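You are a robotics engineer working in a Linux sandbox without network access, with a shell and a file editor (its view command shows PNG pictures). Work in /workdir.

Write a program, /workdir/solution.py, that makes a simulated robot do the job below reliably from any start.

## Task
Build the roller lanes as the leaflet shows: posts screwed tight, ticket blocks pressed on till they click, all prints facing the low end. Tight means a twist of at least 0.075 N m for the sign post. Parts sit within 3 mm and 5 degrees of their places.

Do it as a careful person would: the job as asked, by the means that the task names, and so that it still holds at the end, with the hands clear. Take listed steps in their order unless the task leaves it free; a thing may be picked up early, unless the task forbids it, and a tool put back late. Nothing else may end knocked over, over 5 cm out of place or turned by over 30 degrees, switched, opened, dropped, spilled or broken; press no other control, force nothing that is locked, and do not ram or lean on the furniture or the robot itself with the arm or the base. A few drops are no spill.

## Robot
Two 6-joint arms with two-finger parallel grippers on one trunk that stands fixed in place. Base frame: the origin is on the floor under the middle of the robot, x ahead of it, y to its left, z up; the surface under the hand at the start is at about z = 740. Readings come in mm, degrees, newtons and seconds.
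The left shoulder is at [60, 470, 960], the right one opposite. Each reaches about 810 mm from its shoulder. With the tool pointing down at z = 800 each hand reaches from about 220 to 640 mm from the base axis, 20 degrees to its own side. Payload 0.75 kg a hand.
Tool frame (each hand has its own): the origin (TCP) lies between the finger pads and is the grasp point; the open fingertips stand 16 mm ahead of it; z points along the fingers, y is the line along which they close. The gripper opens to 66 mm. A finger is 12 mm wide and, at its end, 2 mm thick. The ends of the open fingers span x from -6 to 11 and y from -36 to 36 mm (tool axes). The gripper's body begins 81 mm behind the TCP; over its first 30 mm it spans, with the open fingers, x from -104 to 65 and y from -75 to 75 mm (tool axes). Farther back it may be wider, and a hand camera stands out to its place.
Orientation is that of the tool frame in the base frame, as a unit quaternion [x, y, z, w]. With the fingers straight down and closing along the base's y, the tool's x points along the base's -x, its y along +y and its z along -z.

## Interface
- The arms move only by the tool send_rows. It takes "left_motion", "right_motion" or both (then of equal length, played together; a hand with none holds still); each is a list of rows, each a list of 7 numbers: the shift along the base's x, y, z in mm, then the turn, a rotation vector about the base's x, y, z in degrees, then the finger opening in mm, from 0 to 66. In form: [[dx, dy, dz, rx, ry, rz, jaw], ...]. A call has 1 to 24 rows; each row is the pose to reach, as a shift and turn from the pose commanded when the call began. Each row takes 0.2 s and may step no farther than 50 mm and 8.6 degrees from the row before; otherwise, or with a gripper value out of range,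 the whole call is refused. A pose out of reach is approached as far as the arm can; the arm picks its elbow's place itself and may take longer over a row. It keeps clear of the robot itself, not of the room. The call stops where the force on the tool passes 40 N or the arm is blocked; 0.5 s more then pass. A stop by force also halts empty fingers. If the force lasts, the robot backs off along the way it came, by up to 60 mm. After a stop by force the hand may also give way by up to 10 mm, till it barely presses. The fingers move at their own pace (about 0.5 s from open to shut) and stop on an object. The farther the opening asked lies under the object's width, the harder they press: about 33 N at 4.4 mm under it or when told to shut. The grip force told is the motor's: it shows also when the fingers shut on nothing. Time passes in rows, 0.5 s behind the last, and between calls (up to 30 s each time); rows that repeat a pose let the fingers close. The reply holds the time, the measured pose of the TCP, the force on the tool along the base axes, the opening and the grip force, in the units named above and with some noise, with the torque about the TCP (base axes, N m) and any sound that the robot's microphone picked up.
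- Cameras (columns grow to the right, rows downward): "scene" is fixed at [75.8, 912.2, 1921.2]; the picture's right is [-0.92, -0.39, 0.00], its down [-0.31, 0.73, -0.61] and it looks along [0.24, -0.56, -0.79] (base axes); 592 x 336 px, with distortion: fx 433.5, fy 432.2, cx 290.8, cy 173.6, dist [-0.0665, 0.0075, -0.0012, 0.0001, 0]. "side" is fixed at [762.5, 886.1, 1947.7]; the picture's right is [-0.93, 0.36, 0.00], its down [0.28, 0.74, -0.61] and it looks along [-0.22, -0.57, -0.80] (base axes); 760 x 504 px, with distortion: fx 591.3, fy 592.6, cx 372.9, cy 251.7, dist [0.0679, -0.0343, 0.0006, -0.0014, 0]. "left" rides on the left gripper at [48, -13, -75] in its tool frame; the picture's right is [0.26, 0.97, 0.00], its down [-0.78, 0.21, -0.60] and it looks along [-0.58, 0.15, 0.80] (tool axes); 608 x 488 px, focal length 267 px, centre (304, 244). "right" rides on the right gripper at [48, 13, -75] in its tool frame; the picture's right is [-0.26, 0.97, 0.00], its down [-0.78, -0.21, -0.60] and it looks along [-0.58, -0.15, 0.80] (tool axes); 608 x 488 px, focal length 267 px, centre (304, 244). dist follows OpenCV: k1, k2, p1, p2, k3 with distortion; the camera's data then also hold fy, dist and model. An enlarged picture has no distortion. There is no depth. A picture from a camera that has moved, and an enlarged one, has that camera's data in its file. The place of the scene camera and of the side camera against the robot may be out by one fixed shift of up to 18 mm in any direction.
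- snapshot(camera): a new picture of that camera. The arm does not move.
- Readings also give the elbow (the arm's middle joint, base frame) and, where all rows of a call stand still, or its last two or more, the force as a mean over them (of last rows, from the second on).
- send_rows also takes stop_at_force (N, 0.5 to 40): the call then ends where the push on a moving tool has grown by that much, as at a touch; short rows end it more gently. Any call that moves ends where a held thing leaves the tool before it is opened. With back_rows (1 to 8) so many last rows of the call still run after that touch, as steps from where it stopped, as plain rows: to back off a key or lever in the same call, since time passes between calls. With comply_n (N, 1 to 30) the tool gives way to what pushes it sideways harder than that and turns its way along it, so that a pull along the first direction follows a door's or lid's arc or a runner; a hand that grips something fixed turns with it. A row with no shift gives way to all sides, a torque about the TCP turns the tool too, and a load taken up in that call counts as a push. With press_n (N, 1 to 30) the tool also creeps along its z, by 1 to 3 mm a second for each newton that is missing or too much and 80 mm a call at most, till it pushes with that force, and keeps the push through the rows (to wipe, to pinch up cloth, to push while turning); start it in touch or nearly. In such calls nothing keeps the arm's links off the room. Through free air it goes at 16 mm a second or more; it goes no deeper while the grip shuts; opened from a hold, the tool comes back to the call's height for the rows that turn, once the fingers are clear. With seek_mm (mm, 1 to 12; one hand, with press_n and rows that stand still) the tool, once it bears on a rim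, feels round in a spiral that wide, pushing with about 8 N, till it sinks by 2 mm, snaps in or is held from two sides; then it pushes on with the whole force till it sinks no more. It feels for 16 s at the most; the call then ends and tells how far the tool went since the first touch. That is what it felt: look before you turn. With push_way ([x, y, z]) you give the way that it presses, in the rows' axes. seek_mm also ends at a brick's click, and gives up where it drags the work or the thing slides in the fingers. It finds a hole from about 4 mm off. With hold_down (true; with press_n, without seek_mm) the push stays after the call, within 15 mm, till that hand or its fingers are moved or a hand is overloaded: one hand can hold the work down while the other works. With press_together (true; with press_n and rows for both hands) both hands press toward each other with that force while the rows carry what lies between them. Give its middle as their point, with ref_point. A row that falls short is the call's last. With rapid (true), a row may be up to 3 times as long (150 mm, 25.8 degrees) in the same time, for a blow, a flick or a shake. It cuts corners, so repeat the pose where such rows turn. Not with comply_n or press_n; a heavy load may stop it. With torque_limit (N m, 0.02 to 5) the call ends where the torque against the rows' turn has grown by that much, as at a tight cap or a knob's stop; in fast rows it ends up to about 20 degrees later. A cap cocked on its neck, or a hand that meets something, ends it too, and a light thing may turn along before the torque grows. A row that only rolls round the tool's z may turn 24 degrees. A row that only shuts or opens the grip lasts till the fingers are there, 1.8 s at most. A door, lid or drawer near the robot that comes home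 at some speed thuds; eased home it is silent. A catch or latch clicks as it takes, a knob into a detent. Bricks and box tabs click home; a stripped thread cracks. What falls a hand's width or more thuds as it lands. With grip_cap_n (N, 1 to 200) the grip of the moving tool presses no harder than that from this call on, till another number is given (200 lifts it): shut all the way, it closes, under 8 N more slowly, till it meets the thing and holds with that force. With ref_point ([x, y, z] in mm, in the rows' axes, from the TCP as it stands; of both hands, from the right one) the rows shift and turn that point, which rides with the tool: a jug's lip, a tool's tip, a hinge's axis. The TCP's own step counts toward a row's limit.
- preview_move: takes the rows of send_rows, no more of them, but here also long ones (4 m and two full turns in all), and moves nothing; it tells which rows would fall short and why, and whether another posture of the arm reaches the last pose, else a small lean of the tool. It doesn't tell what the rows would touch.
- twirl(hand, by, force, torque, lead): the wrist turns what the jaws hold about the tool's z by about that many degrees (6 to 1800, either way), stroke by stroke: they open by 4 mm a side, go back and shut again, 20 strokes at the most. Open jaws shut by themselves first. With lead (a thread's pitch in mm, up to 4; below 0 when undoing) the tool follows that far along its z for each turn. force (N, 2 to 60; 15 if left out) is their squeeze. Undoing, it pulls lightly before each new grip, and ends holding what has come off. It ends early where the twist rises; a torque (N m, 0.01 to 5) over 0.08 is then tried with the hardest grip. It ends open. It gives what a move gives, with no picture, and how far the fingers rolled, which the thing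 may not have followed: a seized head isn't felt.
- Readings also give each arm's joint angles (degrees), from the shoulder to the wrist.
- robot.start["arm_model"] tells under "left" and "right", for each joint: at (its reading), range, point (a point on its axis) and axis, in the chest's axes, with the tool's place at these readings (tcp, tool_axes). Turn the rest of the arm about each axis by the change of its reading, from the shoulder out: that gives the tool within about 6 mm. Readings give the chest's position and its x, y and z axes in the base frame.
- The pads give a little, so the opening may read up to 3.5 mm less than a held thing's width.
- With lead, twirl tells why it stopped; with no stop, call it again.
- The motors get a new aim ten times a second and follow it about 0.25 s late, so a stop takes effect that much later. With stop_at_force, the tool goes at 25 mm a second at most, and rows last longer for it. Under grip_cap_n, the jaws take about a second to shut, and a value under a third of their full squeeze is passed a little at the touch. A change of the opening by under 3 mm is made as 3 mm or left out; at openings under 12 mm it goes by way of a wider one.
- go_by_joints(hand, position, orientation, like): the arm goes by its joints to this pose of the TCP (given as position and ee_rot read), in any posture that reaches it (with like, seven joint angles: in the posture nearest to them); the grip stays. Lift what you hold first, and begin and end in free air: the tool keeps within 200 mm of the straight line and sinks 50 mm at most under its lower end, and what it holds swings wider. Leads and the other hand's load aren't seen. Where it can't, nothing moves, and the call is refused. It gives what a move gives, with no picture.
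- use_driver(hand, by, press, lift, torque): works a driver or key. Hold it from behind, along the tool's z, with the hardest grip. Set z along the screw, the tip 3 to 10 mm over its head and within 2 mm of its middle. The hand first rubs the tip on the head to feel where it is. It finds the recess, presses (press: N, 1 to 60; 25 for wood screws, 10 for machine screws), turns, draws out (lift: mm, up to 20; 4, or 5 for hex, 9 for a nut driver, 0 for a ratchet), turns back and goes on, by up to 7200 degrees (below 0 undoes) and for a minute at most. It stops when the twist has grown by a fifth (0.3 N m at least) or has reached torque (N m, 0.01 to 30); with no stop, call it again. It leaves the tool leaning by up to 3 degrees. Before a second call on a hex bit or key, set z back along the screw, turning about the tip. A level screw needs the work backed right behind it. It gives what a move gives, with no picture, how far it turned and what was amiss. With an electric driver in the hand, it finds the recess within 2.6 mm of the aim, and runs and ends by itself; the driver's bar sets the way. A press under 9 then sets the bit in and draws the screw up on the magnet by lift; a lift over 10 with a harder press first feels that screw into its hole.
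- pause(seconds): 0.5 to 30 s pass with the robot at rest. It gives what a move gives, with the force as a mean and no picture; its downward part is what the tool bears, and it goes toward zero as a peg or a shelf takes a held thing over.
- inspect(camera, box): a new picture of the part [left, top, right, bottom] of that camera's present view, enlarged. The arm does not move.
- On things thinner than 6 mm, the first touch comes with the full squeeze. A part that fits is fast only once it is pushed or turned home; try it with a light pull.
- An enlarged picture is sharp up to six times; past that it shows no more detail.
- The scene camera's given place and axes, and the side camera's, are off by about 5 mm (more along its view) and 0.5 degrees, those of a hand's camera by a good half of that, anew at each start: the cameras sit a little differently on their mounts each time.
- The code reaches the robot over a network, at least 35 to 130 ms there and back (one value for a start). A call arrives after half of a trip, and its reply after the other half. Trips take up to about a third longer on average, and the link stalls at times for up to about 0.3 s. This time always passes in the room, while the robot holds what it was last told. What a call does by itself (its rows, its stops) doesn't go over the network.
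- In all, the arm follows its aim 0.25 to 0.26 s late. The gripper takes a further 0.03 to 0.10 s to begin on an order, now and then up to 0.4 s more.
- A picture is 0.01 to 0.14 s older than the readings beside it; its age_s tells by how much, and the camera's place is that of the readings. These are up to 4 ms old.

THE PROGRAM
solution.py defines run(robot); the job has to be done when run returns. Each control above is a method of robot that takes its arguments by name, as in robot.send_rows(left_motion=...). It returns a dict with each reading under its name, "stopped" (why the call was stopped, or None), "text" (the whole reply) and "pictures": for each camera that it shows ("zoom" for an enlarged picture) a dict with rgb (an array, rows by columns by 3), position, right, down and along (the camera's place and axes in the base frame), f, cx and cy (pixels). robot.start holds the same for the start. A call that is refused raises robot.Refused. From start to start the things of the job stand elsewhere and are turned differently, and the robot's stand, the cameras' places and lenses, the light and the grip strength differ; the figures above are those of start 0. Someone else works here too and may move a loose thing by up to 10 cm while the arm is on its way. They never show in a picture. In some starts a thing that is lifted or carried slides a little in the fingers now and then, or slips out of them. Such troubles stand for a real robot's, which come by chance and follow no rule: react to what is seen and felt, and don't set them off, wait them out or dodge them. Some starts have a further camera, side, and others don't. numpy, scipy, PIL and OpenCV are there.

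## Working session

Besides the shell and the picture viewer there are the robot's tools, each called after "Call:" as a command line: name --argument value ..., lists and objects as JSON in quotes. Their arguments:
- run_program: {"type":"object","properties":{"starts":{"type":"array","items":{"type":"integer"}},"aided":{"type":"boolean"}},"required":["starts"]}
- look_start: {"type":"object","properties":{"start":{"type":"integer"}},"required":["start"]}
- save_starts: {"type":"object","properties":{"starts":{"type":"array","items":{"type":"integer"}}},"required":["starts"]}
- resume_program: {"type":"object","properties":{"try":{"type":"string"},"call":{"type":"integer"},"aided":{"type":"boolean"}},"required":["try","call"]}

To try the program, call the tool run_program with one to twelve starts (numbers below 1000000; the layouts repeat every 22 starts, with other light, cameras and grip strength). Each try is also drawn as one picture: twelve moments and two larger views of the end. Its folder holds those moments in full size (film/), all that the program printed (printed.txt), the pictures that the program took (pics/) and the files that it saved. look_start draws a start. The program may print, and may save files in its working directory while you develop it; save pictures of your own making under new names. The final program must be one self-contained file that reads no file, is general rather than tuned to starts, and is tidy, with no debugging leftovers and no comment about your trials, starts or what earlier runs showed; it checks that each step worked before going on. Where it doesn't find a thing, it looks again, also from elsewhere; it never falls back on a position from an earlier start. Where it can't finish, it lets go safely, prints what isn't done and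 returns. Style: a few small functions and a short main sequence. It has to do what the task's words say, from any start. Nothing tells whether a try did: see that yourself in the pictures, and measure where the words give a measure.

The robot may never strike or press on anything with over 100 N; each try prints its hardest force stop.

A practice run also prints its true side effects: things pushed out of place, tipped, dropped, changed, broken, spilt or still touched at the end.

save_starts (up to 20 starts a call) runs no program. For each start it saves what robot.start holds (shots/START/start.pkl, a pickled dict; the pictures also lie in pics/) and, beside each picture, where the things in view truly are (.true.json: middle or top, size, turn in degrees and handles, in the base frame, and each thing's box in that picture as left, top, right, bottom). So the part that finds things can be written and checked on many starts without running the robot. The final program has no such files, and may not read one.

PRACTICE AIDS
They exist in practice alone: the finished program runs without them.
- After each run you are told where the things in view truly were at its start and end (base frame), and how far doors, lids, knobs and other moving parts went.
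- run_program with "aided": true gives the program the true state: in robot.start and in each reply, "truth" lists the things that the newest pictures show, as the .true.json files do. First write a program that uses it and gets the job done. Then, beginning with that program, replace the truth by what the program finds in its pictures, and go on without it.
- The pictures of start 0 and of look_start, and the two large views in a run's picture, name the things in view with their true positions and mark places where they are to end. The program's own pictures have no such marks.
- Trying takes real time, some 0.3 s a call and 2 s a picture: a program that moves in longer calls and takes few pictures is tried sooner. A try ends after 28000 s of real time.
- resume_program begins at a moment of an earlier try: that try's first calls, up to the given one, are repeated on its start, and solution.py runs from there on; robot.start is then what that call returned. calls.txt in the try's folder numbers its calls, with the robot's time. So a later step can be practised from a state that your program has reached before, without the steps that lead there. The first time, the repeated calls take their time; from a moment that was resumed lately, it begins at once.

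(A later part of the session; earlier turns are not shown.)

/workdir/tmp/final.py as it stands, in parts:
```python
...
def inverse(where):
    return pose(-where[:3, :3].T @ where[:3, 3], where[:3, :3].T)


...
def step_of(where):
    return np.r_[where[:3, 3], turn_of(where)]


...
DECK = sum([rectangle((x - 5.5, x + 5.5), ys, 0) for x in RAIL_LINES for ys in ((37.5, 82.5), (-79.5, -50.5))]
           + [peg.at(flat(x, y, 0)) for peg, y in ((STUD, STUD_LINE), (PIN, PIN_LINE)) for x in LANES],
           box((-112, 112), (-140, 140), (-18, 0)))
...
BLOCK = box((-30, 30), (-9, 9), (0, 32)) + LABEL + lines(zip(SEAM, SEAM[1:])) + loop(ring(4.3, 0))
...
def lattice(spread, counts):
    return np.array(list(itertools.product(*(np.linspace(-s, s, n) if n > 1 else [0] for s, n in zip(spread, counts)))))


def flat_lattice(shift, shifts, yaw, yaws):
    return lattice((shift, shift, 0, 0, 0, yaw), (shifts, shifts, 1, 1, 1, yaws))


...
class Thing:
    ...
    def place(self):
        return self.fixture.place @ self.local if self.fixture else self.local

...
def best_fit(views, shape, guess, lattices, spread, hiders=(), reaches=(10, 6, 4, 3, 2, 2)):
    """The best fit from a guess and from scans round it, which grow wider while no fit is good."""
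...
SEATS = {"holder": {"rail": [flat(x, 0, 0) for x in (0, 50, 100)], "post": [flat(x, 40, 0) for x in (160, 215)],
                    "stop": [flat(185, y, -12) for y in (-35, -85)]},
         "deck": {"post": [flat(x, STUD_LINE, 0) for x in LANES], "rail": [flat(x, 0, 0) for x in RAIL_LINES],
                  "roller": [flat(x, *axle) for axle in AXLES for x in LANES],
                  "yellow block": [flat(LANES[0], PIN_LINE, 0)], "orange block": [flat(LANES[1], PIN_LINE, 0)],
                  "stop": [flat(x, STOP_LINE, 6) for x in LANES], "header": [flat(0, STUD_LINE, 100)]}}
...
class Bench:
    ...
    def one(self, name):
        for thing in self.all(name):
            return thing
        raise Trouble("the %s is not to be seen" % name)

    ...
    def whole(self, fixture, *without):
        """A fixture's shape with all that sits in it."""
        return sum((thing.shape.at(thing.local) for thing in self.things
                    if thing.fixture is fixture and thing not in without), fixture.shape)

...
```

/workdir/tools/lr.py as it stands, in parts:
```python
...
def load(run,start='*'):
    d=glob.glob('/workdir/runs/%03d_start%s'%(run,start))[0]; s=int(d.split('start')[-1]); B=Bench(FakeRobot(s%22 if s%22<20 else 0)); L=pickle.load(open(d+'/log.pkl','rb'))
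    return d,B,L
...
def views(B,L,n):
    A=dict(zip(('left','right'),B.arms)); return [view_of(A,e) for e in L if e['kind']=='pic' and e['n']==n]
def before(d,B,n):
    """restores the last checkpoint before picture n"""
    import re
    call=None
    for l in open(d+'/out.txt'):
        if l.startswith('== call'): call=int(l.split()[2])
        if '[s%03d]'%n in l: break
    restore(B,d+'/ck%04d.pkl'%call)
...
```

```bash
cd /workdir; cat src/g_world.py; cat tools/lr.py; cat dev/common.py
```

```text
# ---------------------------------------------------------------- the things on the table

PALM_SPANS = [((-30, 30), (-75, 75), (-111, -78)), ((-28, 28), (-58, 58), (-78, -62)),
              ((-104, -30), (-25, 25), (-135, -81)), ((30, 66), (-32, 32), (-100, -64)),
              ((-42, 42), (-42, 42), (-235, -111))]
PALM = Shape([corners(*spans) for spans in PALM_SPANS])
PALM_POINTS = np.vstack([corners(*(np.linspace(a, b, (b - a) // 26 + 2) for a, b in spans)) for spans in PALM_SPANS])


@lru_cache(maxsize=32)
def hand(opening):
    return fingers(opening) + PALM


def apart(one, here, other, there):
    """About how far two shapes are from each other."""
    into = inverse(here) @ there
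    return min(one.distance(carry(into, other.cloud)).min(), other.distance(carry(inverse(into), one.cloud)).min())


def spins(axis, step):
    return np.array([pose(by=axis * degrees) for degrees in range(0, 360, step)])


def pinch(points, axis, width, depth, cost=0.0, rolls=(np.eye(4),), step=10):
    """Grips that close along an axis, from all sides: the tool's pose, the point held, the width and a cost."""
    first = np.cross(axis, Z if axis[2] == 0 else X)
    frame = pose(by=np.column_stack([first, axis, np.cross(first, axis)]))
    flips = spins(Z, 180) if len(rolls) == 1 else [np.eye(4)]
    return [(roll @ pose(point) @ frame @ flip @ tilt @ pose((-2.5, 0, -depth)), point, width, cost)
            for point in points for roll in rolls for flip in flips for tilt in spins(Y, step)]


class Kind:
    """A sort of thing: its shape, its colours, how it can lie, its way into its seat, its grips and symmetries.

    The way is the height at which it enters, the height under which it is home, and the push that it may need.
    A mark is a patch on a face (its middle and two half sides) that bears a print or a hole (1) or is plain (-1).
    """

    def __init__(self, name, shape, colours, rests=(0 * X,), way=(0, 0, 0), grips=(), same=(np.eye(4),), marks=()):
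        self.name, self.shape, self.colours, (self.entry, self.home, self.push) = name, shape, colours.split(), way
        self.same, self.marks, self.unusual = np.array(same), marks, 0.25 * (name == "header")
        self.painted = Shape(shape.solids[1:]) if name == "stop" else shape
        self.middle, self.pivot = ((cloud.min(0) + cloud.max(0)) / 2 for cloud in (shape.cloud, self.painted.cloud))
        self.rests = [pose(by=by) @ pose(-self.pivot) for by in rests]
        self.rests = [shifted(rest, -carry(rest, shape.cloud)[:, 2].min() * UP) for rest in self.rests]
        self.grips, self.points, self.widths, self.costs = (np.array([grip[k] for grip in grips]) for k in range(4))

    @cached_property
    def likeness(self):
        """For each grip a number that it shares with those that the part's symmetry makes the same."""
        alike = (self.same[:, None] @ self.grips).reshape(len(self.same), -1, 16)
        return (alike @ np.sqrt(np.arange(2, 18))).min(0).round(3)

    def sits(self, place, seat):
        """Whether a part in this pose is true in a seat, if not yet quite down."""
        points = carry(inverse(seat) @ place, self.shape.cloud)
        rise = np.clip((points - self.shape.cloud)[:, 2].mean(), 0, self.home)
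        return self.shape.distance(points - rise * Z).max() < 4

    def opening(self, k, play=12):
        return min(self.widths[k] + play, 66)

    @lru_cache(maxsize=None)
    def fits(self, k):
        """Whether the open hand in this grip stays clear of the part itself."""
        return apart(hand(self.opening(k)), self.grips[k], self.shape, np.eye(4)) > 1.5


ROLLS, SPINS = spins(X, 15), spins(Z, 15)
BLOCK_GRIPS = (pinch([(0, 0, 21)], Y, 18, 6) + pinch([(x, 0, 24) for x in (-18, -9, 0, 9, 18)], Y, 18, 8, 0.4)
               + pinch([(x, 0, 28) for x in (-12, 0, 12)], Y, 18, 10, 1, step=5)
               + pinch([(x, 0, 16) for x in (-18, 0, 18)], Z, 32, 11, 0.2)
               + pinch([(x, y, 16) for x in (-18, 0, 18) for y in (-4, 4)], Z, 32, 11, 0.7)
               + pinch([(x, y, 16) for x in (-24, 24) for y in (-3, 3)], Z, 32, 11, 1.2)
               + pinch([(0, y, 16) for y in (-3, 3)], X, 60, 11, 2))
BLOCK_RESTS = [0 * X, 90 * X, 90 * Y, 180 * X, -90 * X, -90 * Y]
BLOCK_MARKS = [((0, -9, 16), 24 * X, 12 * Z, 1), ((0, 9, 16), 12 * Z, 24 * X, -1),
               ((0, 0, 0), 5 * Y, 9 * X, 1), ((0, 0, 32), 9 * X, 5 * Y, -1)]
KINDS = {kind.name: kind for kind in (
    Kind("deck", DECK, "dark grey"),
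    Kind("mat", TRAY, "blue white"),
    Kind("holder", HOLDER, "blue grey dark red"),
    Kind("post", POST, "pale grey dark", [90 * X], (11.5, 7.5, 7), same=SPINS,
         grips=pinch([(0, 0, 70)], Y, 15, 6, 0, SPINS) + pinch([(0, 0, 92), (0, 0, 44)], Y, 15, 6, 0.3, SPINS)
         + pinch([(0, 0, 25)], Y, 15, 6, 1, SPINS)),
    Kind("rail", RAIL, "pale grey dark", [90 * Y, -90 * Y], (11, 2.5, 8),
         grips=pinch([(0, 12, 27), (0, -36, 22)], X, 16, 5) + pinch([(0, 60, 32), (0, -78, 42)], X, 16, 5, 0.8)
         + pinch([(0, 12, 20)], Z, 40, 10, 1)),
    Kind("roller", ROLLER, "white", way=(24.5, 9, 0), same=np.concatenate([ROLLS, ROLLS @ flat(0, 0, 0, 180)]),
         grips=pinch([(0, 0, 0)], Y, 22, 9.5, 0, ROLLS) + pinch([(0, 0, 0)], Y, 22, 13, 0.5, ROLLS)
         + pinch([(-22, 0, 0), (22, 0, 0)], Y, 22, 13, 0.8, ROLLS)),
    Kind("stop", STOP, "red", [90 * X], (50.5, 9, 0), same=spins(Z, 180),
         grips=pinch([(0, 0, 42)], Y, 9, 7) + pinch([(-24, 0, 42), (24, 0, 42)], Y, 9, 7, 0.8)
         + pinch([(-30, 0, 30), (0, 0, 30), (30, 0, 30)], Z, 60, 14, 1)),
    Kind("yellow block", BLOCK, "yellow", BLOCK_RESTS, (12, 5, 6), BLOCK_GRIPS, marks=BLOCK_MARKS),
    Kind("orange block", BLOCK, "orange", BLOCK_RESTS, (12, 5, 6), BLOCK_GRIPS, marks=BLOCK_MARKS),
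    Kind("header", HEADER, "navy", [0 * X, 90 * X, -122 * X], (19, 8, 0),
         marks=[((0, -14, 25), 75 * X, 12 * Z, 1), ((0, -10, 28), 9 * Z, 75 * X, -1)],
         grips=pinch([(0, -12, 34)], Y, 4, 4) + pinch([(-35, -12, 34), (35, -12, 34)], Y, 4, 4, 0.5)
         + pinch([(-70, -12, 34), (70, -12, 34)], Y, 4, 4, 1.2)
         + pinch([(x, -11, 25) for x in (-40, 0, 40)], Z, 50, 5, 1)
         + pinch([(x, -8, 25) for x in (-40, 0, 40)], Z, 50, 10, 2.5)
         + pinch([(x, -12, 43) for x in (-50, 0, 50)], Y, 4, 6, 1.5)))}


class Thing:
    """A part or a fixture; one that sits in a fixture or a hand has its pose given in that one's frame."""

    def __init__(self, kind, local, fixture=None, stray=False):
        self.kind, self.shape, self.local, self.fixture = kind, kind.shape, local, fixture
        self.examined, self.stray, self.fast, self.grip = not kind.marks, stray, False, None

    @property
    def place(self):
        return self.fixture.place @ self.local if self.fixture else self.local

    @property
    def middle(self):
        return carry(self.place, self.kind.middle)


CORNER, CELL, SIZE = np.array([100.0, -850.0]), 2.0, np.array([425, 850])
GRID = np.dstack([*np.meshgrid(*(CORNER[k] + CELL * np.arange(SIZE[k]) for k in (0, 1))), np.zeros(SIZE[::-1])])


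def cells(points):
    return np.rint((points[..., :2] - CORNER) / CELL).clip(0, SIZE - 1).astype(np.int32)


def under(image, points):
    return image[tuple(cells(points).T[::-1])].T


def grown(image, by):
    return cv2.dilate(image, cv2.getStructuringElement(cv2.MORPH_ELLIPSE, (2 * round(by / CELL) + 1,) * 2))


def heights(things, ground=TABLE):
    result = np.full(SIZE[::-1], ground, np.float32)
    solids = [carry(thing.place, solid) for thing in things for solid in thing.shape.solids]
    for solid in sorted(solids, key=lambda s: s[:, 2].max()):
        cv2.fillConvexPoly(result, cv2.convexHull(cells(solid)), solid[:, 2].max())
    return result


class Relief:
    """The heights of things over the table and the shapes in the air, for a quick test of where a hand may be."""

    def __init__(self, things, ground, aloft=()):
        tops = heights(things, ground)
        self.tops, self.aloft = {margin: grown(tops, margin) for margin in (0, 2, 4, 10)}, aloft

    def room(self, points, margin=10):
        """How far some points keep above all that is there, or within a margin beside them."""
        above = points[:, 2] - under(self.tops[margin], points)
        beside = [shape.distance(carry(inverse(at), points)).min() for shape, at in self.aloft]
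        return min([above.min(initial=np.inf), *beside])

    def admits(self, tool, opening, least=0.5, margin=2):
        return (self.room(carry(tool, fingers(opening).cloud), margin) > least
                and self.room(carry(tool, PALM_POINTS), 10 if margin else 4) > 5)
from off import *
import off
def load(run,start='*'):
    d=glob.glob('/workdir/runs/%03d_start%s'%(run,start))[0]; s=int(d.split('start')[-1]); B=Bench(FakeRobot(s%22 if s%22<20 else 0)); L=pickle.load(open(d+'/log.pkl','rb'))
    return d,B,L
def restore(B,d):
    d=pickle.load(open(d,'rb'))
    for A,own in zip(B.arms,d['arms']): A.__dict__.update({k:v for k,v in own.items() if k not in('robot','reply')})
    B.__dict__.update({k:v for k,v in d['bench'].items() if k!='robot'}); B.things=[Thing(KINDS[n],None) for n,_,_ in d['things']]
    for t,(_,f,own) in zip(B.things,d['things']): t.__dict__.update(own); t.fixture=None if f is None else B.arms[f=='right'] if isinstance(f,str) else B.things[f]
def views(B,L,n):
    A=dict(zip(('left','right'),B.arms)); return [view_of(A,e) for e in L if e['kind']=='pic' and e['n']==n]
def before(d,B,n):
    """restores the last checkpoint before picture n"""
    import re
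    call=None
    for l in open(d+'/out.txt'):
        if l.startswith('== call'): call=int(l.split()[2])
        if '[s%03d]'%n in l: break
    restore(B,d+'/ck%04d.pkl'%call)
_restore=restore
def restore(B,d):
    _restore(B,d)
import pickle, time, os, traceback
np.set_printoptions(precision=2, suppress=True, linewidth=200)
LOG=[]
out=open('out.txt','w')
CALLS=[0]; T0=time.time()
def say(*a): print(*a,file=out,flush=True)
def slim(r): return {a:b for a,b in r.items() if a not in('pictures','truth','arm_model')}
def state(A,tag=''):
    r=A.reply; say(tag,'F',A.force,'M',r[A.side+'_torque'],'w',A.width,r[A.side+'_grasp_force'],r['stopped'] or '',words(r))
def words(r):
    return ' | '.join(l for l in r['text'].split('\n') if not l.startswith(('left_','right_','chest','truth','clock','stopped: None','right joints allow','left joints allow')))[:400]
SHOWN=[0]; LIMIT=[8]; BENCH=[None]
def show(views,things,hiders=()):
    ims=[]
    for view in views:
        im=(255*(view.rgb[:,:,::-1]/255.)**.75).astype(np.uint8)
        for shape,where in things:
            P,D=view.samples(shape,where,hiders,6)
            for u in view.pixels(carry(inverse(view.camera)@where,P)): cv2.circle(im,(int(u[0]*16),int(u[1]*16)),12,(0,0,255),-1,cv2.LINE_AA,4)
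        ims.append(cv2.resize(im,(im.shape[1]*488//im.shape[0],488)))
    LOG.append(dict(kind='show',n=SHOWN[0]+1,places=[w for _,w in things]))
    SHOWN[0]+=1; cv2.imwrite('s%03d.jpg'%SHOWN[0],np.hstack(ims)); say('    [s%03d]'%SHOWN[0])
_snap=snap
def snap(A,box=None,tag=''):
    v=_snap(A,box)
    LOG.append(dict(kind='pic',side=A.side,read=A.read.copy(),width=A.width,tag=tag,n=SHOWN[0]+1,pic=dict(rgb=cv2.imencode('.jpg',v.rgb,[1,97])[1],f=v.focal,cx=v.centre[0]+.5,cy=v.centre[1]+.5,**dict(zip(('right','down','along','position'),(A.forward(A.read)@pose(A.mounts[-1][:3],A.mounts[-1][3:]))[:3].T))))); return v
START=os.getcwd().split('start')[-1]
class Spy:
    def __init__(s,robot): s.robot=robot; s.start=robot.start; s.Refused=robot.Refused; s.last=robot.start
    def __getattr__(s,name):
        def call(**k):
            CALLS[0]+=1; r=s.last=getattr(s.robot,name)(**k); w=words(r)
            if name=='send_rows' and w: say('    <%d>'%CALLS[0],w)
            return r
        return call
NAMES={'post':'sign post','rail':'side rail','roller':'roller','stop':'front stop','header':'header sign','yellow block':'block','orange block':'block'}
def audit(B,tag):
    if 'truth' not in B.robot.start or not B.things: return
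    T=B.robot.snapshot(camera='scene')['truth']; D=[t for t in T if t['name']=='lane deck']
    if not D: return say('  AUDIT no deck')
    d=B.one('deck').place; yaw=D[0]['yaw']; d2=flat(*D[0]['centre'][:2],DECK_TOP,yaw)
    say('  AUDIT deck',step_of(inverse(d)@d2),[(t['name'],carry(inverse(d2),t['centre']).round().tolist(),(t['yaw']-yaw+90)%360-90,t['tilt']) for t in T if NAMES.get(tag,'?') in t['name'] and abs(carry(inverse(d2),t['centre'])[:2]).max()<145])
def census(B):
    if 'truth' not in B.robot.start or not B.things: return
    T=B.robot.snapshot(camera='scene')['truth']; d=inverse(B.one('deck').place); odd=[]
    for t in T:
        own=[x for x in B.things if NAMES.get(x.kind.name,'?') in t['name'] and x.kind.entry]
        if own and (m:=min(length(x.middle-t['centre']) for x in own))>14: odd.append('%s %d,%d,%d (deck %d,%d,%d) yaw %d tilt %d off %d'%(t['name'],*t['centre'],*carry(d,t['centre']),t['yaw'],t['tilt'],m))
    say('  CENSUS',len(T),odd); LOG.append(dict(kind='truth',n=SHOWN[0]+1,truth=T))
def checkpoint(B,tag=''):
    robot=B.robot
    audit(B,tag) if tag not in('stock','deck') else census(B)
    if 'clock' not in robot.last: robot.pause(seconds=0.5)
    say('== call',CALLS[0],'clock',robot.last['clock'],'real %.0f'%(time.time()-T0),tag); keep=[(A.reply,) for A in B.arms]
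    B.robot=None
    for A in B.arms: A.robot=None; A.reply=None
    things=B.things; index=lambda f:None if f is None else f.side if isinstance(f,Arm) else things.index(f)
    d=dict(calls=CALLS[0],arms=[dict(A.__dict__) for A in B.arms],bench={k:v for k,v in B.__dict__.items() if k not in('arms','things')},things=[(t.kind.name,index(t.fixture),{k:v for k,v in t.__dict__.items() if k not in('kind','shape','fixture')}) for t in things])
    pickle.dump(d,open('/workdir/tmp/ck/%s_%.2f.pkl'%(START,robot.last['clock']),'wb')); pickle.dump(d,open('ck%04d.pkl'%CALLS[0],'wb'))
    B.robot=robot
    for A,(r,) in zip(B.arms,keep): A.robot=robot; A.reply=r
def save(B,name):
    things=B.things; index=lambda f:None if f is None else f.side if isinstance(f,Arm) else things.index(f)
    pickle.dump(dict(calls=CALLS[0],arms=[{k:v for k,v in A.__dict__.items() if k not in('robot','reply')} for A in B.arms],bench={k:v for k,v in B.__dict__.items() if k not in('arms','things','robot')},things=[(t.kind.name,index(t.fixture),{k:v for k,v in t.__dict__.items() if k not in('kind','shape','fixture')}) for t in things]),open(name,'wb'))
_find_stray=find_stray
def find_stray(B,*a):
    save(B,'stray%03d.pkl'%(SHOWN[0]+1)); return _find_stray(B,*a)
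def restore(B,d):
    for A,own in zip(B.arms,d['arms']): A.__dict__.update({k:v for k,v in own.items() if k not in('robot','reply')})
    B.__dict__.update({k:v for k,v in d['bench'].items() if k!='robot'}); B.things=[Thing(KINDS[n],None) for n,_,_ in d['things']]
    for t,(_,f,own) in zip(B.things,d['things']): t.__dict__.update(own); t.fixture=None if f is None else B.arms[f=='right'] if isinstance(f,str) else B.things[f]
    CALLS[0]=d['calls']
def setup(robot):
    B=Bench(robot); name='/workdir/tmp/ck/%s_%.2f.pkl'%(START,robot.start['clock'])
    if robot.start['clock']>0: restore(B,pickle.load(open(name,'rb'))); return B
    look_over(B); return B
def main(robot):
    B=Bench(robot); fresh=robot.start['clock']>0
    if fresh: restore(B,pickle.load(open('/workdir/tmp/ck/%s_%.2f.pkl'%(START,robot.start['clock']),'rb')))
    total=0; BENCH[0]=B
    while B.troubles<4 and total<LIMIT[0]:
        try:
            if not fresh: look_over(B)
            fresh=False; build(B); say('DONE troubles',total); print('DONE',total); return
        except (Trouble,robot.Refused) as t:
            say('TROUBLE',t,[(f.name,f.lineno) for f in traceback.extract_tb(t.__traceback__)][1:]); B.troubles+=1; total+=1; fresh=False
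            for A in B.arms: show([snap(A)],[])
            census(B); save(B,'tr%04d.pkl'%CALLS[0])
    give_up(B); say('GAVE UP'); print('GAVE UP')
_take=Arm.take
def take(self,reply):
    _take(self,reply)
    if hasattr(self,'aim'): LOG.append(dict(kind='take',side=self.side,aim=self.aim.copy(),read=self.read.copy(),r=slim(reply),call=CALLS[0]))
Arm.take=take
def run(robot):
    try: main(Spy(robot))
    except Exception: say(traceback.format_exc()); print(traceback.format_exc()[-300:])
    finally: pickle.dump(LOG,open('log.pkl','wb'))
def peek(A,name):
    if 'truth' in A.robot.start:
        T=A.robot.snapshot(camera='scene')['truth']; say('      TRUE',[(t['centre'],t['yaw'],t['tilt']) for t in T if t['name']==name])
```

```bash
cd /workdir; cat src/i_plan.py; cat src/h_find.py
```

```text
# ---------------------------------------------------------------- planning

Grip = namedtuple("Grip", "arm k nudge opening")
DEAR = 7.0
NUDGES = np.array(list(itertools.product((0, -15, 15, -30, 30, -45, 45),
                                         (0, -8, 8, -20, 20, -32, 32, -44, 44, -54, 54))))


def strain(arm, tools, lift=0.0):
    """What tool poses cost an arm: leaning, the ends of its range and mishaps count; out of reach is endless."""
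    lean, costs = angle(tools[..., :3, 2], -UP), np.full(tools.shape[:-2], np.inf)
    near = (lean < 75) & (arm.stretch(tools) < REACH)
    if near.any():
        spare = np.minimum(arm.spare(tools[near]), arm.spare(pose(lift * UP) @ tools[near]) + 3)
        far = (arm.stretch(tools[near]) - 560).clip(0)
        costs[near] = np.where(spare > 3, (lean[near] / 40) ** 2 + (far / 40) ** 2 + 6 / spare.clip(1), np.inf)
    for mishap in arm.mishaps:
        off = abs(tools - mishap)[..., :3, :]
        costs += 0.4 * (DEAR - costs).clip(0) * (length(off[..., 3]) < 90) * (off[..., :3].max((-2, -1)) < 0.3)
    return costs


def cheapest(costs, limit=DEAR):
    """The indices of an array's entries under a limit, the least first."""
    under = np.argwhere(costs < limit)
    return [tuple(index) for index in under[np.argsort(costs[costs < limit], kind="stable")]]


def raised(arm, tool, by):
    """A pose higher up, drawn in toward the shoulder as far as the reach needs it."""
    tool = shifted(tool, by * UP)
    inward = unit((arm.shoulder - tool[:3, 3]) * [1, 1, 0])
    while arm.stretch(tool) > REACH - 2 and length((arm.shoulder - tool[:3, 3])[:2]) > 200:
        tool = shifted(tool, 2 * inward)
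    return tool


def askew(kind, place, k, nudge):
    """The tool poses of some grips, turned about the point held: round the upright, and rolled across the jaws."""
    tools, points = place @ kind.grips[k], carry(place, kind.points[k])
    tools[..., :3, 3] -= points
    tools[..., :3, :] = turn(nudge[0] * UP) @ turn(nudge[1] * unit(np.cross(tools[..., :3, 1], UP))) @ tools[..., :3, :]
    tools[..., :3, 3] += points
    return tools


class Takes:
    """The ways for an arm to take a part. A loose part may be met askew, as the closing fingers swing it into line."""

    def __init__(self, arm, thing, relief, nudged):
        self.arm, self.thing, self.relief = arm, thing, relief
        kind, place = thing.kind, thing.place
        self.nudges = NUDGES if nudged and not thing.fixture else NUDGES[:1]
        self.costs = np.full((len(self.nudges), len(kind.grips)), np.inf)
        axes = place[2, :3] @ kind.grips[:, :3, :3]
        ks = np.flatnonzero((axes[:, 2] < -0.2) & (abs(axes[:, 1]) < 0.6))
        for costs, nudge in zip(self.costs, self.nudges):
            costs[ks] = strain(arm, askew(kind, place, ks, nudge), 10) + kind.costs[ks] + length(nudge) / 20

    def grip(self, n, k):
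        """This way as a grip, or None where the hand has no room."""
        kind, place, nudge = self.thing.kind, self.thing.place, self.nudges[n]
        tool, slant = askew(kind, place, k, nudge), 0.6 * abs(nudge[0]) + 0.4 * abs(nudge[1]) * (kind.name != "roller")
        for play, least in ((12, -2.5), (5, -3)) if n else ((12, 0.5),):
            opening = kind.opening(k, play + round(slant))
            if (self.relief.admits(tool, opening, least) and self.relief.admits(backed(tool, 20), opening)
                    and kind.fits(k) and (not n or self.swings(tool, opening, k, nudge))):
                return Grip(self.arm, k, nudge, opening)

    def swings(self, tool, opening, k, nudge):
        """Whether the fingers get round the part as it lies, and it has room to swing into line."""
        kind, place = self.thing.kind, self.thing.place
        swung = carry(askew(kind, place, k, nudge * [1, 0]) @ inverse(kind.grips[k]), kind.shape.cloud)
        return (self.relief.room(swung[swung[:, 2] > TABLE + 12], 2) > -8
                and apart(hand(opening), tool, kind.shape, place) > 1.4)


class Sets:
    """What it costs an arm to set a part down, in each grip, at the best of some places."""

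    def __init__(self, arm, kind, places, relief):
        self.arm, self.kind, self.places, self.relief = arm, kind, places, relief
        self.costs = strain(arm, places[:, None] @ kind.grips, kind.entry + 15) + kind.costs
        self.least, self.tried = self.costs.min(0, initial=np.inf), set()

    def cost(self, k):
        while (n := self.costs[:, k].argmin(), k) not in self.tried and self.costs[n, k] < DEAR:
            self.tried.add((n, k))
            tool, opening = self.places[n] @ self.kind.grips[k], self.kind.opening(k, 7)
            free = self.relief.admits(tool, opening) and self.kind.fits(k)
            self.costs[n, k] += 0.7 * (not self.relief.admits(tool, opening, 3, 4)) if free else np.inf
        self.least[k] = self.costs[n, k] if self.costs[n, k] < DEAR else np.inf
        return self.least[k]


class Relay:
    """What it costs an arm to hand a part on to the arm that sets it down, in each grip."""

    def __init__(self, arm, onward):
        self.arm, self.kind, self.onward, self.relief = arm, onward.kind, onward, onward.relief
        self.least, self.known = self.kind.costs + onward.least.min() + 2.5, {}

    def cost(self, k):
        kind = self.kind
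        if kind.likeness[k] not in self.known and len(self.known) < 100 and kind.fits(k):
            cost, _, _ = meeting(self.arm, inverse(kind.grips[k]), kind.widths[k], self.onward, 3, 7)
            self.known[kind.likeness[k]] = cost + 2
        return self.known.get(kind.likeness[k], np.inf)


@lru_cache(maxsize=2)
def offers(arm):
    """Tool poses in which an arm can hold a part out to the other one, and their costs."""
    tools = np.array([pointing((x, arm.sign * 15, 985), heading, lean, -arm.sign * toward) for x in (330, 400)
                      for heading in range(0, 360, 20) for lean in (15, 35, 55, 72) for toward in range(0, 181, 30)])
    spare = np.minimum(arm.spare(tools), arm.spare(tools @ pose((0, 0, -60))))
    return tools[spare > 8], 6 / spare[spare > 8]


def meeting(giver, hold, width, onward, tries=15, clear=5):
    """The best way to pass a held part to the other hand: its cost, the giver's pose and the taker's grip."""
    taker, kind, (tools, costs), best = onward.arm, onward.kind, offers(giver), (np.inf, None, None)
    takings = hold @ kind.grips
    splay = angle(takings[:, :3, 2], Z)
    elsewhere = length(carry(hold, kind.points) - (2.5, 0, 8)) > 2 * clear
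    awkward = np.where(elsewhere & (splay > 55), ((splay - 100) / 60) ** 2, np.inf)
    for k, in cheapest(awkward + onward.least, 2 * DEAR)[:600]:
        if awkward[k] + onward.least[k] > best[0] or not tries:
            break
        room = apart(hand(round(width)), np.eye(4), hand(kind.opening(k)), takings[k])
        if room > clear and apart(hand(round(width)), np.eye(4), hand(66), backed(takings[k], 55)) > clear + 2:
            spare = np.minimum(taker.spare(tools @ takings[k]), taker.spare(tools @ backed(takings[k], 70)))
            gap = giver.sign * (tools @ [0, 0, -HAND, 1] - tools @ takings[k] @ [0, 0, -HAND, 1])[:, 1]
            total = np.where((spare > 8) & (gap > 170), costs + 6 / spare.clip(1) + 60 / gap.clip(1), np.inf)
            total += awkward[k]
            free = (n for n, in cheapest(total) if onward.relief.admits(tools[n], width, 30)
                    and onward.relief.admits(tools[n] @ takings[k], 66, 30))
            n = next(free, None)
            cost = np.inf if n is None else total[n] + onward.cost(k) + max(7 - room, 0)
            tries -= cost < np.inf
            if cost < best[0]:
                best = cost, tools[n], k
    return best


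def plan(take, onward, limit):
    """The cost and the grip of the cheapest way under a limit to take a part and pass it on, or set it down."""
    best, floor = (limit, None), take.costs + onward.least
    for n, k in cheapest(floor, limit):
        if floor[n, k] > best[0] - 0.3:
            break
        grip = take.grip(n, k) if take.costs[n, k] + onward.least[k] < best[0] else None
        if grip and take.costs[n, k] + onward.cost(k) < best[0]:
            best = take.costs[n, k] + onward.cost(k), grip
    return best


def tiptoe(point, heading, lean, toward):
    """A tool pose that has the lowest corner of the shut finger tips at a point, and that corner."""
    tool, tips = pointing(point, heading, lean, toward), corners((-4, 10), (-2, 2), [17])
    tip = np.average(tips, 0, np.exp(-2 * tips @ tool[2, :3]))
    return tool @ pose(-tip), tip


def pokes(arms, point, push=0 * X):
    """The ways to touch a point with the shut finger tips and go on by a push, the easiest first: arm, tool and tip."""
    ways = itertools.product(range(0, 360, 30), range(0, 61, 10), range(0, 360, 20))
    tools, tips = map(np.array, zip(*(tiptoe(point, *way) for way in ways)))
    costs = [np.maximum(strain(arm, tools, 20), strain(arm, pose(push) @ tools)) for arm in arms]
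    return [(arms[side], tools[n], tips[n]) for side, n in cheapest(np.array(costs))]


def shoves(thing, tops):
    """Starting points and pushes that bring a part out from among other things, the most useful first."""
    cloud, found = carry(thing.place, thing.shape.cloud), []
    walls, steps = [grown(tops, margin) for margin in (0, 24)], np.arange(0, 71, 5)[:, None, None]
    for way in turn(np.arange(0, 360, 10)[:, None] * UP) @ X:
        hit, hemmed = ((under(wall, cloud + steps * way) > cloud[:, 2] + 5).mean(1) for wall in walls)
        run = np.cumprod(hit < hit[0] + 0.04).sum() - 1
        ahead, aside = (cloud - thing.middle) @ way, abs((cloud - thing.middle) @ np.cross(way, UP))
        rear = (aside < 16) & (ahead < ahead[aside < 16].min(initial=0) + 8)
        if run > 4 and rear.any():
            start = cloud[rear].mean(0) - 14 * way
            start[2] = max(cloud[rear, 2].max() - 14, under(walls[0], start + steps[:run + 3] * way).max() + 4)
            found += [(hemmed[run] - run / 100, start, (5 * run + 8) * way)] * int(start[2] < cloud[rear, 2].max() - 4)
    return [way[1:] for way in sorted(found, key=lambda way: way[0])]


def travel(arm, goal, relief, points):
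    """Swings an arm to a pose so that some points of the tool pass over or round whatever is in between."""
    ends = np.array([arm.tool, goal])
    rooms = np.array([relief.room(carry(tool, points)) for tool in ends])

    def clear(tool, climb, most):
        return relief.room(carry(tool, points)) > min(most, *(rooms - 4 + climb * length((ends - tool)[:, :3, 3])))

    asides = [(0, up) for up in range(0, 300, 50)] + [(90, 0), (90, 90)]
    detours = sorted(itertools.product(asides, repeat=2), key=np.sum)
    for care, detour in itertools.product(((0.5, 28), (0.2, 28), (0, 28), (0, 8)), detours):
        marks = [raised(arm, backed(tool, by), up) for tool, (by, up) in zip(ends, detour) if by or up]
        joints = arm.joints(np.array([arm.tool, *marks, goal]))
        path = np.vstack([np.linspace(a, b, 8 + int(abs(b - a).max() / 3)) for a, b in zip(joints, joints[1:])])
        if all(arm.spare(mark) > 0 for mark in marks) and all(clear(arm.forward(q), *care) for q in path):
            if care[0] < 0.5: say("  low way", care)
            return arm.swing(*marks, goal)
    raise Trouble("no free way for the %s hand" % arm.side)


# ---------------------------------------------------------------- finding things

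SURE, LIKELY, DOUBTFUL = 0.9, 0.66, 0.6
CHANCE = np.random.default_rng(0)


def mosaic(views, colours, z):
    """How much of some colours the views show over each cell of the table, at a height."""
    total, weight, grid = 0.0, 1e-16, np.float32(GRID + z * UP)
    for view in views:
        into = np.float32(inverse(view.camera))
        seen = cv2.transform(grid, into[:3])
        at = np.float32(view.pixels(seen))
        masks = np.uint8(np.dstack([view.clear, np.any([view.colours[colour] for colour in colours], 0)]))
        clear, coloured = cv2.split(cv2.remap(masks, at, None, cv2.INTER_NEAREST))
        trust = clear * (seen[..., 2] > 15) / np.einsum("ijk,ijk->ij", seen, seen) ** 2
        total, weight = total + trust * coloured, weight + trust
    return np.float32(total / weight)


def patches(mask, least, area):
    """The parts of a mask that are at least so wide and so large."""
    wide = grown(1 - grown(1 - np.uint8(mask), least / 2), least / 2)
    _, labels, stats, _ = cv2.connectedComponentsWithStats(wide)
    return wide * (stats[labels, cv2.CC_STAT_AREA] * CELL ** 2 > area)


def filled(points, size=SIZE):
    return cv2.fillConvexPoly(np.zeros(size[::-1], np.float32), cv2.convexHull(np.int32(points)), 1)


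def best_cover(mask, points):
    """The flat pose at which the outline of some points covers a mask best, with least of the mask around it."""
    half, best = int(length(points[:, :2]).max() / CELL) + 8, (-np.inf, None)
    for yaw in np.arange(0, 180, 6):
        inside = filled(np.rint(carry(flat(0, 0, 0, yaw), points)[:, :2] / CELL + half), (2 * half + 1,) * 2)
        around = grown(inside, 14) - grown(inside, 4)
        score = cv2.filter2D(mask, -1, inside / inside.sum() - 0.8 * around / around.sum(), borderType=0)
        at = np.unravel_index(score.argmax(), score.shape)
        if score[at] > best[0]:
            best = score[at], flat(*GRID[at], yaw)
    return best


def facing(camera, place, mark):
    """How squarely a camera looks at a mark."""
    middle, across, up, _ = mark
    return unit(carry(inverse(place), camera[:3, 3]) - middle) @ unit(np.cross(across, up))


def marks_agree(view, kind, place):
    """From 1 down to -1 for each mark in view: whether prints and holes show where they should, and only there."""
    total, grid = 0.0, lattice((1, 1), (15, 15))
    for mark in kind.marks:
        middle, across, up, sign = mark
        seen = carry(inverse(view.camera) @ place, middle + grid @ [across, up])
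        shown = view.shows(seen)
        if facing(view.camera, place, mark) > 0.3 and shown.mean() > 0.75:
            light = view.pick(view.smooth, view.pixels(seen[shown]))[:, :2].sum(1)
            ramp = np.c_[grid[shown], np.ones(len(light))]
            share, faint = (50, 0.38) if kind.name == "header" else (12, 0.11)
            dim, bright = np.percentile(light / (ramp @ np.linalg.lstsq(ramp, light, rcond=None)[0]), [share, 85])
            total += sign * np.clip(1.8 * ((1 - dim / bright) / faint - 1), -1, 1)
    return total


def best_fit(views, shape, guess, lattices, spread, hiders=(), reaches=(10, 6, 4, 3, 2, 2)):
    """The best fit from a guess and from scans round it, which grow wider while no fit is good."""
    fits = [Fit(views, shape, guess, spread, reaches, hiders)]
    for steps in lattices:
        starts = scan(views[0], shape, guess, steps, hiders)
        fits += [Fit(views, shape, start, spread, reaches, hiders) for start in starts]
        best = max(fits, key=lambda fit: fit.count * fit.share)
        if best.share > 0.68:
            break
    return best


def challenge(views, shape, fit, steps, spread, hiders=()):
    """A fit, or a clearly better one that lies some steps off or is slid along the shape's length."""
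    ways = unit(shape.edges[:, 1] - shape.edges[:, 0])
    along = ways[abs(ways @ np.linalg.eigh(np.cov(shape.cloud.T))[1][:, 2]).argmax()]
    for moves, tries in ((steps, 12), (np.outer(np.arange(-45, 45, 0.5), np.r_[along, 0, 0, 0]), 3)):
        starts = scan(views[-1], shape, fit.place, moves, hiders, tries) if fit.share < 0.86 else []
        rivals = [Fit(views, shape, start, spread, (8, 5, 3, 2, 2), hiders) for start in starts]
        better = [rival for rival in rivals if rival.share > max(fit.share + 0.08, 0.6) and rival.count > fit.count]
        fit = max(better, key=lambda rival: rival.count * rival.share, default=fit)
        if better: say("  challenged %.2f" % fit.share)
    return fit


def consensus(views, kind, shape, base, rest, hiders):
    """How well the nearest views show a thing that rests near a base, and the pose that they give it."""
    def worth(view):
        seen = carry(inverse(view.camera) @ base @ rest, shape.cloud)
        return view.shows(seen).mean() ** 2 / length(seen).mean()

    views, steps = sorted(views, key=worth)[-3:], flat_lattice(10, 9, 4, 3)
    fits = [best_fit([view], shape.at(rest), base, [steps], (4, 4, 3, 1, 2, 3), hiders, (5, 3, 2)) for view in views]
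    weights = np.array([fit.count * fit.share for fit in fits]) + 1e-6
    shares = [fit.share + 0.1 * marks_agree(view, kind, fit.place @ rest) for view, fit in zip(views, fits)]
    step = np.average([step_of(inverse(base) @ fit.place) for fit in fits], 0, weights)
    return np.average(shares, weights=weights), stepped(base, step) @ rest


def locate(views, kind, shape, count, free, ground, hiders):
    """Scores and places for so many things of a kind on the free cells of the table, or for as many as show."""
    outlines, places = [carry(rest, kind.painted.cloud) for rest in kind.rests[:3]], []
    masks = [mosaic(views, kind.colours, TABLE + np.clip(14, top / 2, top)) for top in np.max(outlines, 1)[:, 2]]
    for _ in range(count + 3):
        found = []
        for rest, points, mask in zip(kind.rests, outlines, masks):
            cover, where = best_cover(mask * free, points)
            covered = filled(cells(carry(where, points)))
            for flip in (0, 180) if cover > 0.3 else ():
                base = where @ flat(0, 0, np.average(ground.clip(0, TRAY_TOP), weights=covered), flip)
                share, place = consensus(views, kind, shape, base, rest, hiders)
                found.append((share + 0.2 * cover - kind.unusual * (rest is not kind.rests[0]), place, covered))
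        if not found or sum(score > SURE for score, _ in places) == count:
            break
        score, place, covered = max(found, key=lambda f: f[0])
        free = free * (1 - grown(covered, 2))
        places.append((score, place))
    say("  locate", kind.name, np.array([score for score, _ in places]))
    return [(score, place) for score, place in sorted(places, key=lambda p: -p[0])[:count] if score > LIKELY]


def unexplained(view, colour, things, free):
    """What speaks for a stray part at each pixel over the free cells: colour and edges that no known part explains."""
    into, ends = inverse(view.camera), GRID[::50, ::50].reshape(-1, 3) + TABLE * UP
    ends = ends[carry(into, ends)[:, 2] > 50]
    warp = cv2.findHomography(np.float32(cells(ends)), view.pixels(carry(into, ends)))[0]
    seen = view.clear * cv2.warpPerspective(np.float32(free), warp, tuple(view.size))
    parts = sum(view.cover(thing.shape, into @ thing.place) for thing in things if thing.kind.entry)
    known = cv2.dilate(np.uint8(parts), np.ones((5, 5))) > 0
    coloured = cv2.dilate(cv2.erode(np.uint8(view.colours[colour]), np.ones((3, 3))), np.ones((7, 7)))
    return np.float32([seen * np.where(known, 0.2 * coloured, 1.3 * coloured - 0.3),
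                       seen * np.where(known, 0.3, 1) * length(view.slopes)]).transpose(1, 2, 0)


def twins(kind, place):
    """The poses that give a part much the same outline: slid along and rolled round its length, and end for end."""
    sizes = np.ptp(kind.shape.cloud, axis=0)
    across, _, along = np.eye(3)[np.argsort(sizes)]
    slides = [pose(share * sizes * along) for share in (-0.2, 0, 0.2)]
    return np.array([place @ a @ b @ c for a, b, c in itertools.product(slides, spins(along, 45), spins(across, 180))])


def breed(views, signs, kind, tops, spots, turns, spreads, edges):
    """Evolves lines of poses of a part that rests on some tops; gives the best of each line and how well it shows."""
    points = CHANCE.choice(kind.shape.cloud, 70)
    weights = np.c_[kind.painted.distance(points) < 0.1, np.full(len(points), edges)] / len(points)
    for spread in spreads:
        cloud = (points - kind.pivot) @ turns.swapaxes(-1, -2) + spots[..., None, :]
        gap = (cloud[..., 2] - under(tops, cloud)).min(-1)
        fall = (gap - gap.clip(0, 14))[..., None] * UP
        cloud, spots = cloud - fall[..., None, :], spots - fall
        blurred = [cv2.GaussianBlur(sign, (0, 0), spread / 2) for sign in signs]
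        shown = sum(view.pick(sign, view.pixels(carry(inverse(view.camera), cloud)))
                    for view, sign in zip(views, blurred))
        scores = (shown * weights).sum((-2, -1)) * np.exp(-((spots[..., 2] - under(tops, spots)) / 130) ** 2)
        best = np.arange(len(scores))[:, None], np.argsort(-scores)[:, np.arange(250) % min(scores.shape[1], 25)]
        spots, turns = spots[best], turns[best]
        found = sorted(zip(scores.max(1), map(pose, spots[:, 0], turns[:, 0])), key=lambda find: -find[0])
        noise = CHANCE.normal(0, spread, (2, *spots.shape)) * CHANCE.uniform(size=(*spots.shape[:2], 1))
        spots, turns = spots + noise[0], turn(1.5 * noise[1].reshape(-1, 3)).reshape(turns.shape) @ turns
    return found


def hunt(views, kind, things, free):
    """Rough poses for a part where most of its colour is unexplained."""
    signs, tops = [unexplained(view, kind.colours[0], things, free) for view in views], -grown(-heights(things), 4)
    spots = GRID[free * grown(tops, 50) > TABLE]
    turns = Rotation.random(30000, 0).as_matrix().reshape(15, -1, 3, 3)
    score, place = breed(views, signs, kind, tops, CHANCE.choice(spots, turns.shape[:2]), turns, (12, 10, 8), 0)[0]
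    say("  hunt", kind.name, "%.2f" % score, place[:3, 3])
    if score < 0.2:
        return []
    turns = turns[:, :600]
    place = breed(views, signs, kind, tops, np.tile(place[:3, 3], (15, 600, 1)), turns, (10, 8, 6, 5, 4, 3), 0.5)[0][1]
    lines = twins(kind, place)[:, None]
    found = breed(views, signs, kind, tops, lines[..., :3, 3], lines[..., :3, :3], (8, 6, 5, 4, 3, 3, 2, 2), 2)
    return [place @ pose(-kind.pivot) for _, place in found[:8]]


def make_out(views, kind, guesses, hiders):
    """How well the views show a part in the best of some rough poses, and the pose that they give it."""
    def worth(view):
        return len(view.samples(kind.shape, guesses[0], hiders)[0])

    near, centred = sorted(views, key=worth)[-5:], kind.shape.at(pose(-kind.middle))
    fits = [Fit(near, centred, guess @ pose(kind.middle), (4, 4, 4, 6, 6, 6), (10, 6, 4, 3), hiders)
            for guess in guesses]
    place = max(fits, key=lambda fit: fit.count * fit.share).place
    base = flat(*place[:3, 3], yaw_of(place))
    share, place = consensus(near, kind, kind.shape, base, inverse(base) @ place @ pose(-kind.middle), hiders)
    inside = carry(place, (kind.painted.cloud + kind.pivot) / 2)
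    tint = np.median([view.pick(view.colours[kind.colours[0]], view.pixels(carry(inverse(view.camera), inside))).mean()
                      for view in near])
    say("    tint", "%.2f %.2f" % (share, tint))
    return share - max(0.3 - tint, 0), place
```

```bash
cd /workdir/tools; cat t100.py; cat two.sh; cat > t103.py <<'E'
from lr import *
d,B,L=load(42,106)
before(d,B,128)
deck=B.one('deck'); seat=SEATS['deck']['orange block'][0]
for n in (128,132,135,138):
    for v in views(B,L,n):
        sh=B.whole(deck)
        f=best_fit([v],sh,deck.place,(flat_lattice(9,9,2,3),),(3,3,3,1,1,1))
        for name in ('yellow block','orange block'):
            s=f.place@SEATS['deck'][name][0]
            g=best_fit([v],BLOCK,s,[lattice((2,2,6,0,0,10),(3,3,7,1,1,7))],(1,1,6,2,2,5),[(DECK,f.place)],(8,5,3,2,2))
            print(n,'%.2f'%f.share,name,'%.2f'%g.share,g.count,step_of(inverse(s)@g.place).round(1))
E
python3 t103.py
```

```text
"""final pose of the blocks against the deck, from all later pictures"""
from lr import *
import re
for arg in sys.argv[2+int(sys.argv[1])::2]:
    run,start=arg.split(':'); d,B,L=load(int(run),start); restore(B,sorted(glob.glob(d+'/ck*.pkl'))[-1]); deck=B.one('deck'); whole=B.whole(deck)
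    txt=open(d+'/out.txt').read(); at=[m.end() for m in re.finditer(r'== call.*orange block',txt)]
    if not at: continue
    first=int(re.search(r'\[s(\d+)\]',txt[at[-1]:])[1]); A=dict(zip(('left','right'),B.arms)); out=[]
    V=[view_of(A,e) for e in L if e['kind']=='pic' and e['n']>=first]
    base=sum((t.shape.at(t.local) for t in B.things if t.fixture is deck and t.kind.name in('rail','post','roller')),DECK)
    D=[(v,Fit([v],base,deck.place,(2,2,2,.6,.6,.8))) for v in V]; D=[(v,f) for v,f in D if f.share>.55 and f.count>150]
    for b in B.all('yellow block')+B.all('orange block'):
        K=np.zeros((6,6)); p=np.zeros(6); n=0
        for v,f in D:
            seat=f.place@b.local; g=Fit([v],b.shape,seat,(.3,.3,1,.5,.5,6),(5,3,2,2),[(base,f.place)])
            if g.share>.7 and g.count>20: K+=g.knowledge; p+=g.knowledge@step_of(inverse(seat)@g.place); n+=1
        if n: s=np.linalg.solve(K,p); out.append('%s n%d z%.1f yaw %.1f+-%.1f'%(b.kind.name[0],n,s[2],s[5],np.linalg.inv(K)[5,5]**.5))
    print(arg,out,flush=True)
#!/bin/bash
export OMP_NUM_THREADS=1 OPENBLAS_NUM_THREADS=1; p=$1; shift
(timeout 570 python3 $p 0 "$@" > ../tmp/a.txt 2>&1 & timeout 570 python3 $p 1 "$@" > ../tmp/b.txt 2>&1; wait); sort ../tmp/a.txt ../tmp/b.txt
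128 0.79 yellow block 0.93 70 [2.1 0.2 7.2 1.2 1.1 0.6]
128 0.79 orange block 0.90 119 [0.7 0.2 6.3 0.9 1.2 2.5]
132 0.90 yellow block 0.00 0 [0. 0. 0. 0. 0. 0.]
132 0.90 orange block 0.00 0 [0. 0. 0. 0. 0. 0.]
132 0.90 yellow block 0.00 0 [0. 0. 0. 0. 0. 0.]
132 0.90 orange block 0.64 9 [-0.1  2.1  0.5 -0.  -0.  -0.2]
132 0.00 yellow block 0.00 0 [0. 0. 0. 0. 0. 0.]
132 0.00 orange block 0.00 0 [0. 0. 0. 0. 0. 0.]
132 0.57 yellow block 0.00 0 [0. 0. 0. 0. 0. 0.]
132 0.57 orange block 0.42 5 [-0.3  2.3 -6.8 -0.7 -0.3 11.6]
132 0.85 yellow block 0.77 30 [ 1.9  1.8  2.4 -0.5 -0.5  0.8]
132 0.85 orange block 0.67 20 [ 1.8  1.9  4.5 -0.3 -0.5  1.5]
132 0.78 yellow block 0.00 0 [0. 0. 0. 0. 0. 0.]
132 0.78 orange block 0.80 20 [2.2 1.8 1.2 0.3 0.1 3.9]
132 0.93 yellow block 0.00 0 [0. 0. 0. 0. 0. 0.]
132 0.93 orange block 0.00 0 [0. 0. 0. 0. 0. 0.]
132 0.91 yellow block 1.00 9 [ 2.   1.9 -3.   0.2  0.4  2.9]
132 0.91 orange block 0.00 0 [0. 0. 0. 0. 0. 0.]
132 0.00 yellow block 0.00 0 [0. 0. 0. 0. 0. 0.]
132 0.00 orange block 0.00 0 [0. 0. 0. 0. 0. 0.]
132 0.94 yellow block 0.90 9 [ 0.1  0.1 -0.3 -0.1  0.2  0.4]
132 0.94 orange block 0.00 0 [0. 0. 0. 0. 0. 0.]
132 0.85 yellow block 0.90 9 [-0.1  0.  -1.5 -0.2 -0.   0.3]
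132 0.85 orange block 0.82 18 [ 1.9 -0.4 -3.5  0.5 -0.2  2.9]
132 0.83 yellow block 0.88 21 [ 0.   0.  -1.1 -0.3  0.4 -0.1]
132 0.83 orange block 0.00 0 [0. 0. 0. 0. 0. 0.]
132 0.78 yellow block 0.80 82 [1.7 0.1 3.5 1.4 1.  0.7]
132 0.78 orange block 0.84 117 [-0.2  0.8 -1.1 -1.7  0.2  2.4]
135 0.96 yellow block 0.00 0 [0. 0. 0. 0. 0. 0.]
135 0.96 orange block 0.00 0 [0. 0. 0. 0. 0. 0.]
135 1.00 yellow block 0.00 0 [0. 0. 0. 0. 0. 0.]
135 1.00 orange block 0.00 0 [0. 0. 0. 0. 0. 0.]
135 0.00 yellow block 0.00 0 [0. 0. 0. 0. 0. 0.]
135 0.00 orange block 0.00 0 [0. 0. 0. 0. 0. 0.]
135 1.00 yellow block 0.00 0 [0. 0. 0. 0. 0. 0.]
135 1.00 orange block 0.00 0 [0. 0. 0. 0. 0. 0.]
135 0.83 yellow block 0.73 30 [ 1.9  1.6  2.1 -0.4 -0.6  0.9]
135 0.83 orange block 0.79 33 [ 0.  -0.1  0.  -0.7  0.   2.3]
135 0.80 yellow block 0.67 8 [ 0.   0.1 -2.2 -0.1  0.1 -0. ]
135 0.80 orange block 0.00 0 [0. 0. 0. 0. 0. 0.]
135 0.90 yellow block 0.00 0 [0. 0. 0. 0. 0. 0.]
135 0.90 orange block 0.00 0 [0. 0. 0. 0. 0. 0.]
135 0.90 yellow block 0.00 0 [0. 0. 0. 0. 0. 0.]
135 0.90 orange block 0.00 0 [0. 0. 0. 0. 0. 0.]
135 1.00 yellow block 1.00 1 [ 0.   0.1  0.  -0.   0.  -0.8]
135 1.00 orange block 0.00 0 [0. 0. 0. 0. 0. 0.]
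135 0.82 yellow block 0.92 33 [ 0.   0.1 -1.2  0.1  0.4  0.5]
135 0.82 orange block 0.83 35 [ 0.2 -0.1  0.4 -0.6  0.4  2.1]
135 0.82 yellow block 0.83 25 [ 0.   0.1 -1.4 -0.3  0.2  1. ]
135 0.82 orange block 0.00 0 [0. 0. 0. 0. 0. 0.]
135 0.84 yellow block 0.87 26 [ 0.1  0.1 -1.1 -0.4  0.3  0.3]
135 0.84 orange block 0.85 29 [ 0.3  0.1 -0.1 -0.4  0.7  1.1]
135 0.78 yellow block 0.84 88 [ 0.  -0.1 -0.6 -1.3 -0.   0.5]
135 0.78 orange block 0.85 144 [-0.4  0.7 -0.3 -0.8 -0.2  1.9]
138 0.85 yellow block 0.00 0 [0. 0. 0. 0. 0. 0.]
138 0.85 orange block 0.00 0 [0. 0. 0. 0. 0. 0.]
138 0.89 yellow block 0.00 0 [0. 0. 0. 0. 0. 0.]
138 0.89 orange block 0.00 0 [0. 0. 0. 0. 0. 0.]
138 1.00 yellow block 0.00 0 [0. 0. 0. 0. 0. 0.]
138 1.00 orange block 1.00 4 [ 0.  -0.1  1.   0.1 -0.1 -0.6]
138 0.82 yellow block 0.87 27 [-0.1  0.1 -1.  -0.4 -0.2  1.2]
138 0.82 orange block 0.76 35 [ 0.3  1.5  4.3 -0.5  0.5  2.2]
138 0.79 yellow block 0.00 0 [0. 0. 0. 0. 0. 0.]
138 0.79 orange block 0.66 21 [-1.8  1.6  1.6 -0.2  0.3  1.6]
138 0.80 yellow block 0.78 21 [-0.2  0.2 -0.9 -0.5 -0.2  1.3]
138 0.80 orange block 0.76 29 [ 0.3  1.8  1.4 -0.2  0.2  2.5]
138 1.00 yellow block 0.00 0 [0. 0. 0. 0. 0. 0.]
138 1.00 orange block 0.00 0 [0. 0. 0. 0. 0. 0.]
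138 1.00 yellow block 0.00 0 [0. 0. 0. 0. 0. 0.]
138 1.00 orange block 0.00 0 [0. 0. 0. 0. 0. 0.]
138 0.00 yellow block 0.00 0 [0. 0. 0. 0. 0. 0.]
138 0.00 orange block 0.00 0 [0. 0. 0. 0. 0. 0.]
138 1.00 yellow block 0.00 0 [0. 0. 0. 0. 0. 0.]
138 1.00 orange block 0.00 0 [0. 0. 0. 0. 0. 0.]
138 0.83 yellow block 0.74 25 [-0.   0.1 -1.2 -0.4  0.3  0.8]
138 0.83 orange block 0.75 30 [-1.9  1.9  3.7 -0.3  1.   1.8]
138 0.85 yellow block 0.00 0 [0. 0. 0. 0. 0. 0.]
138 0.85 orange block 0.00 0 [0. 0. 0. 0. 0. 0.]
138 0.73 yellow block 0.69 25 [ 2.   1.4  1.9 -0.6  0.3  2.2]
138 0.73 orange block 0.74 84 [ 0.5  0.6  1.   0.  -0.6  2.5]
```

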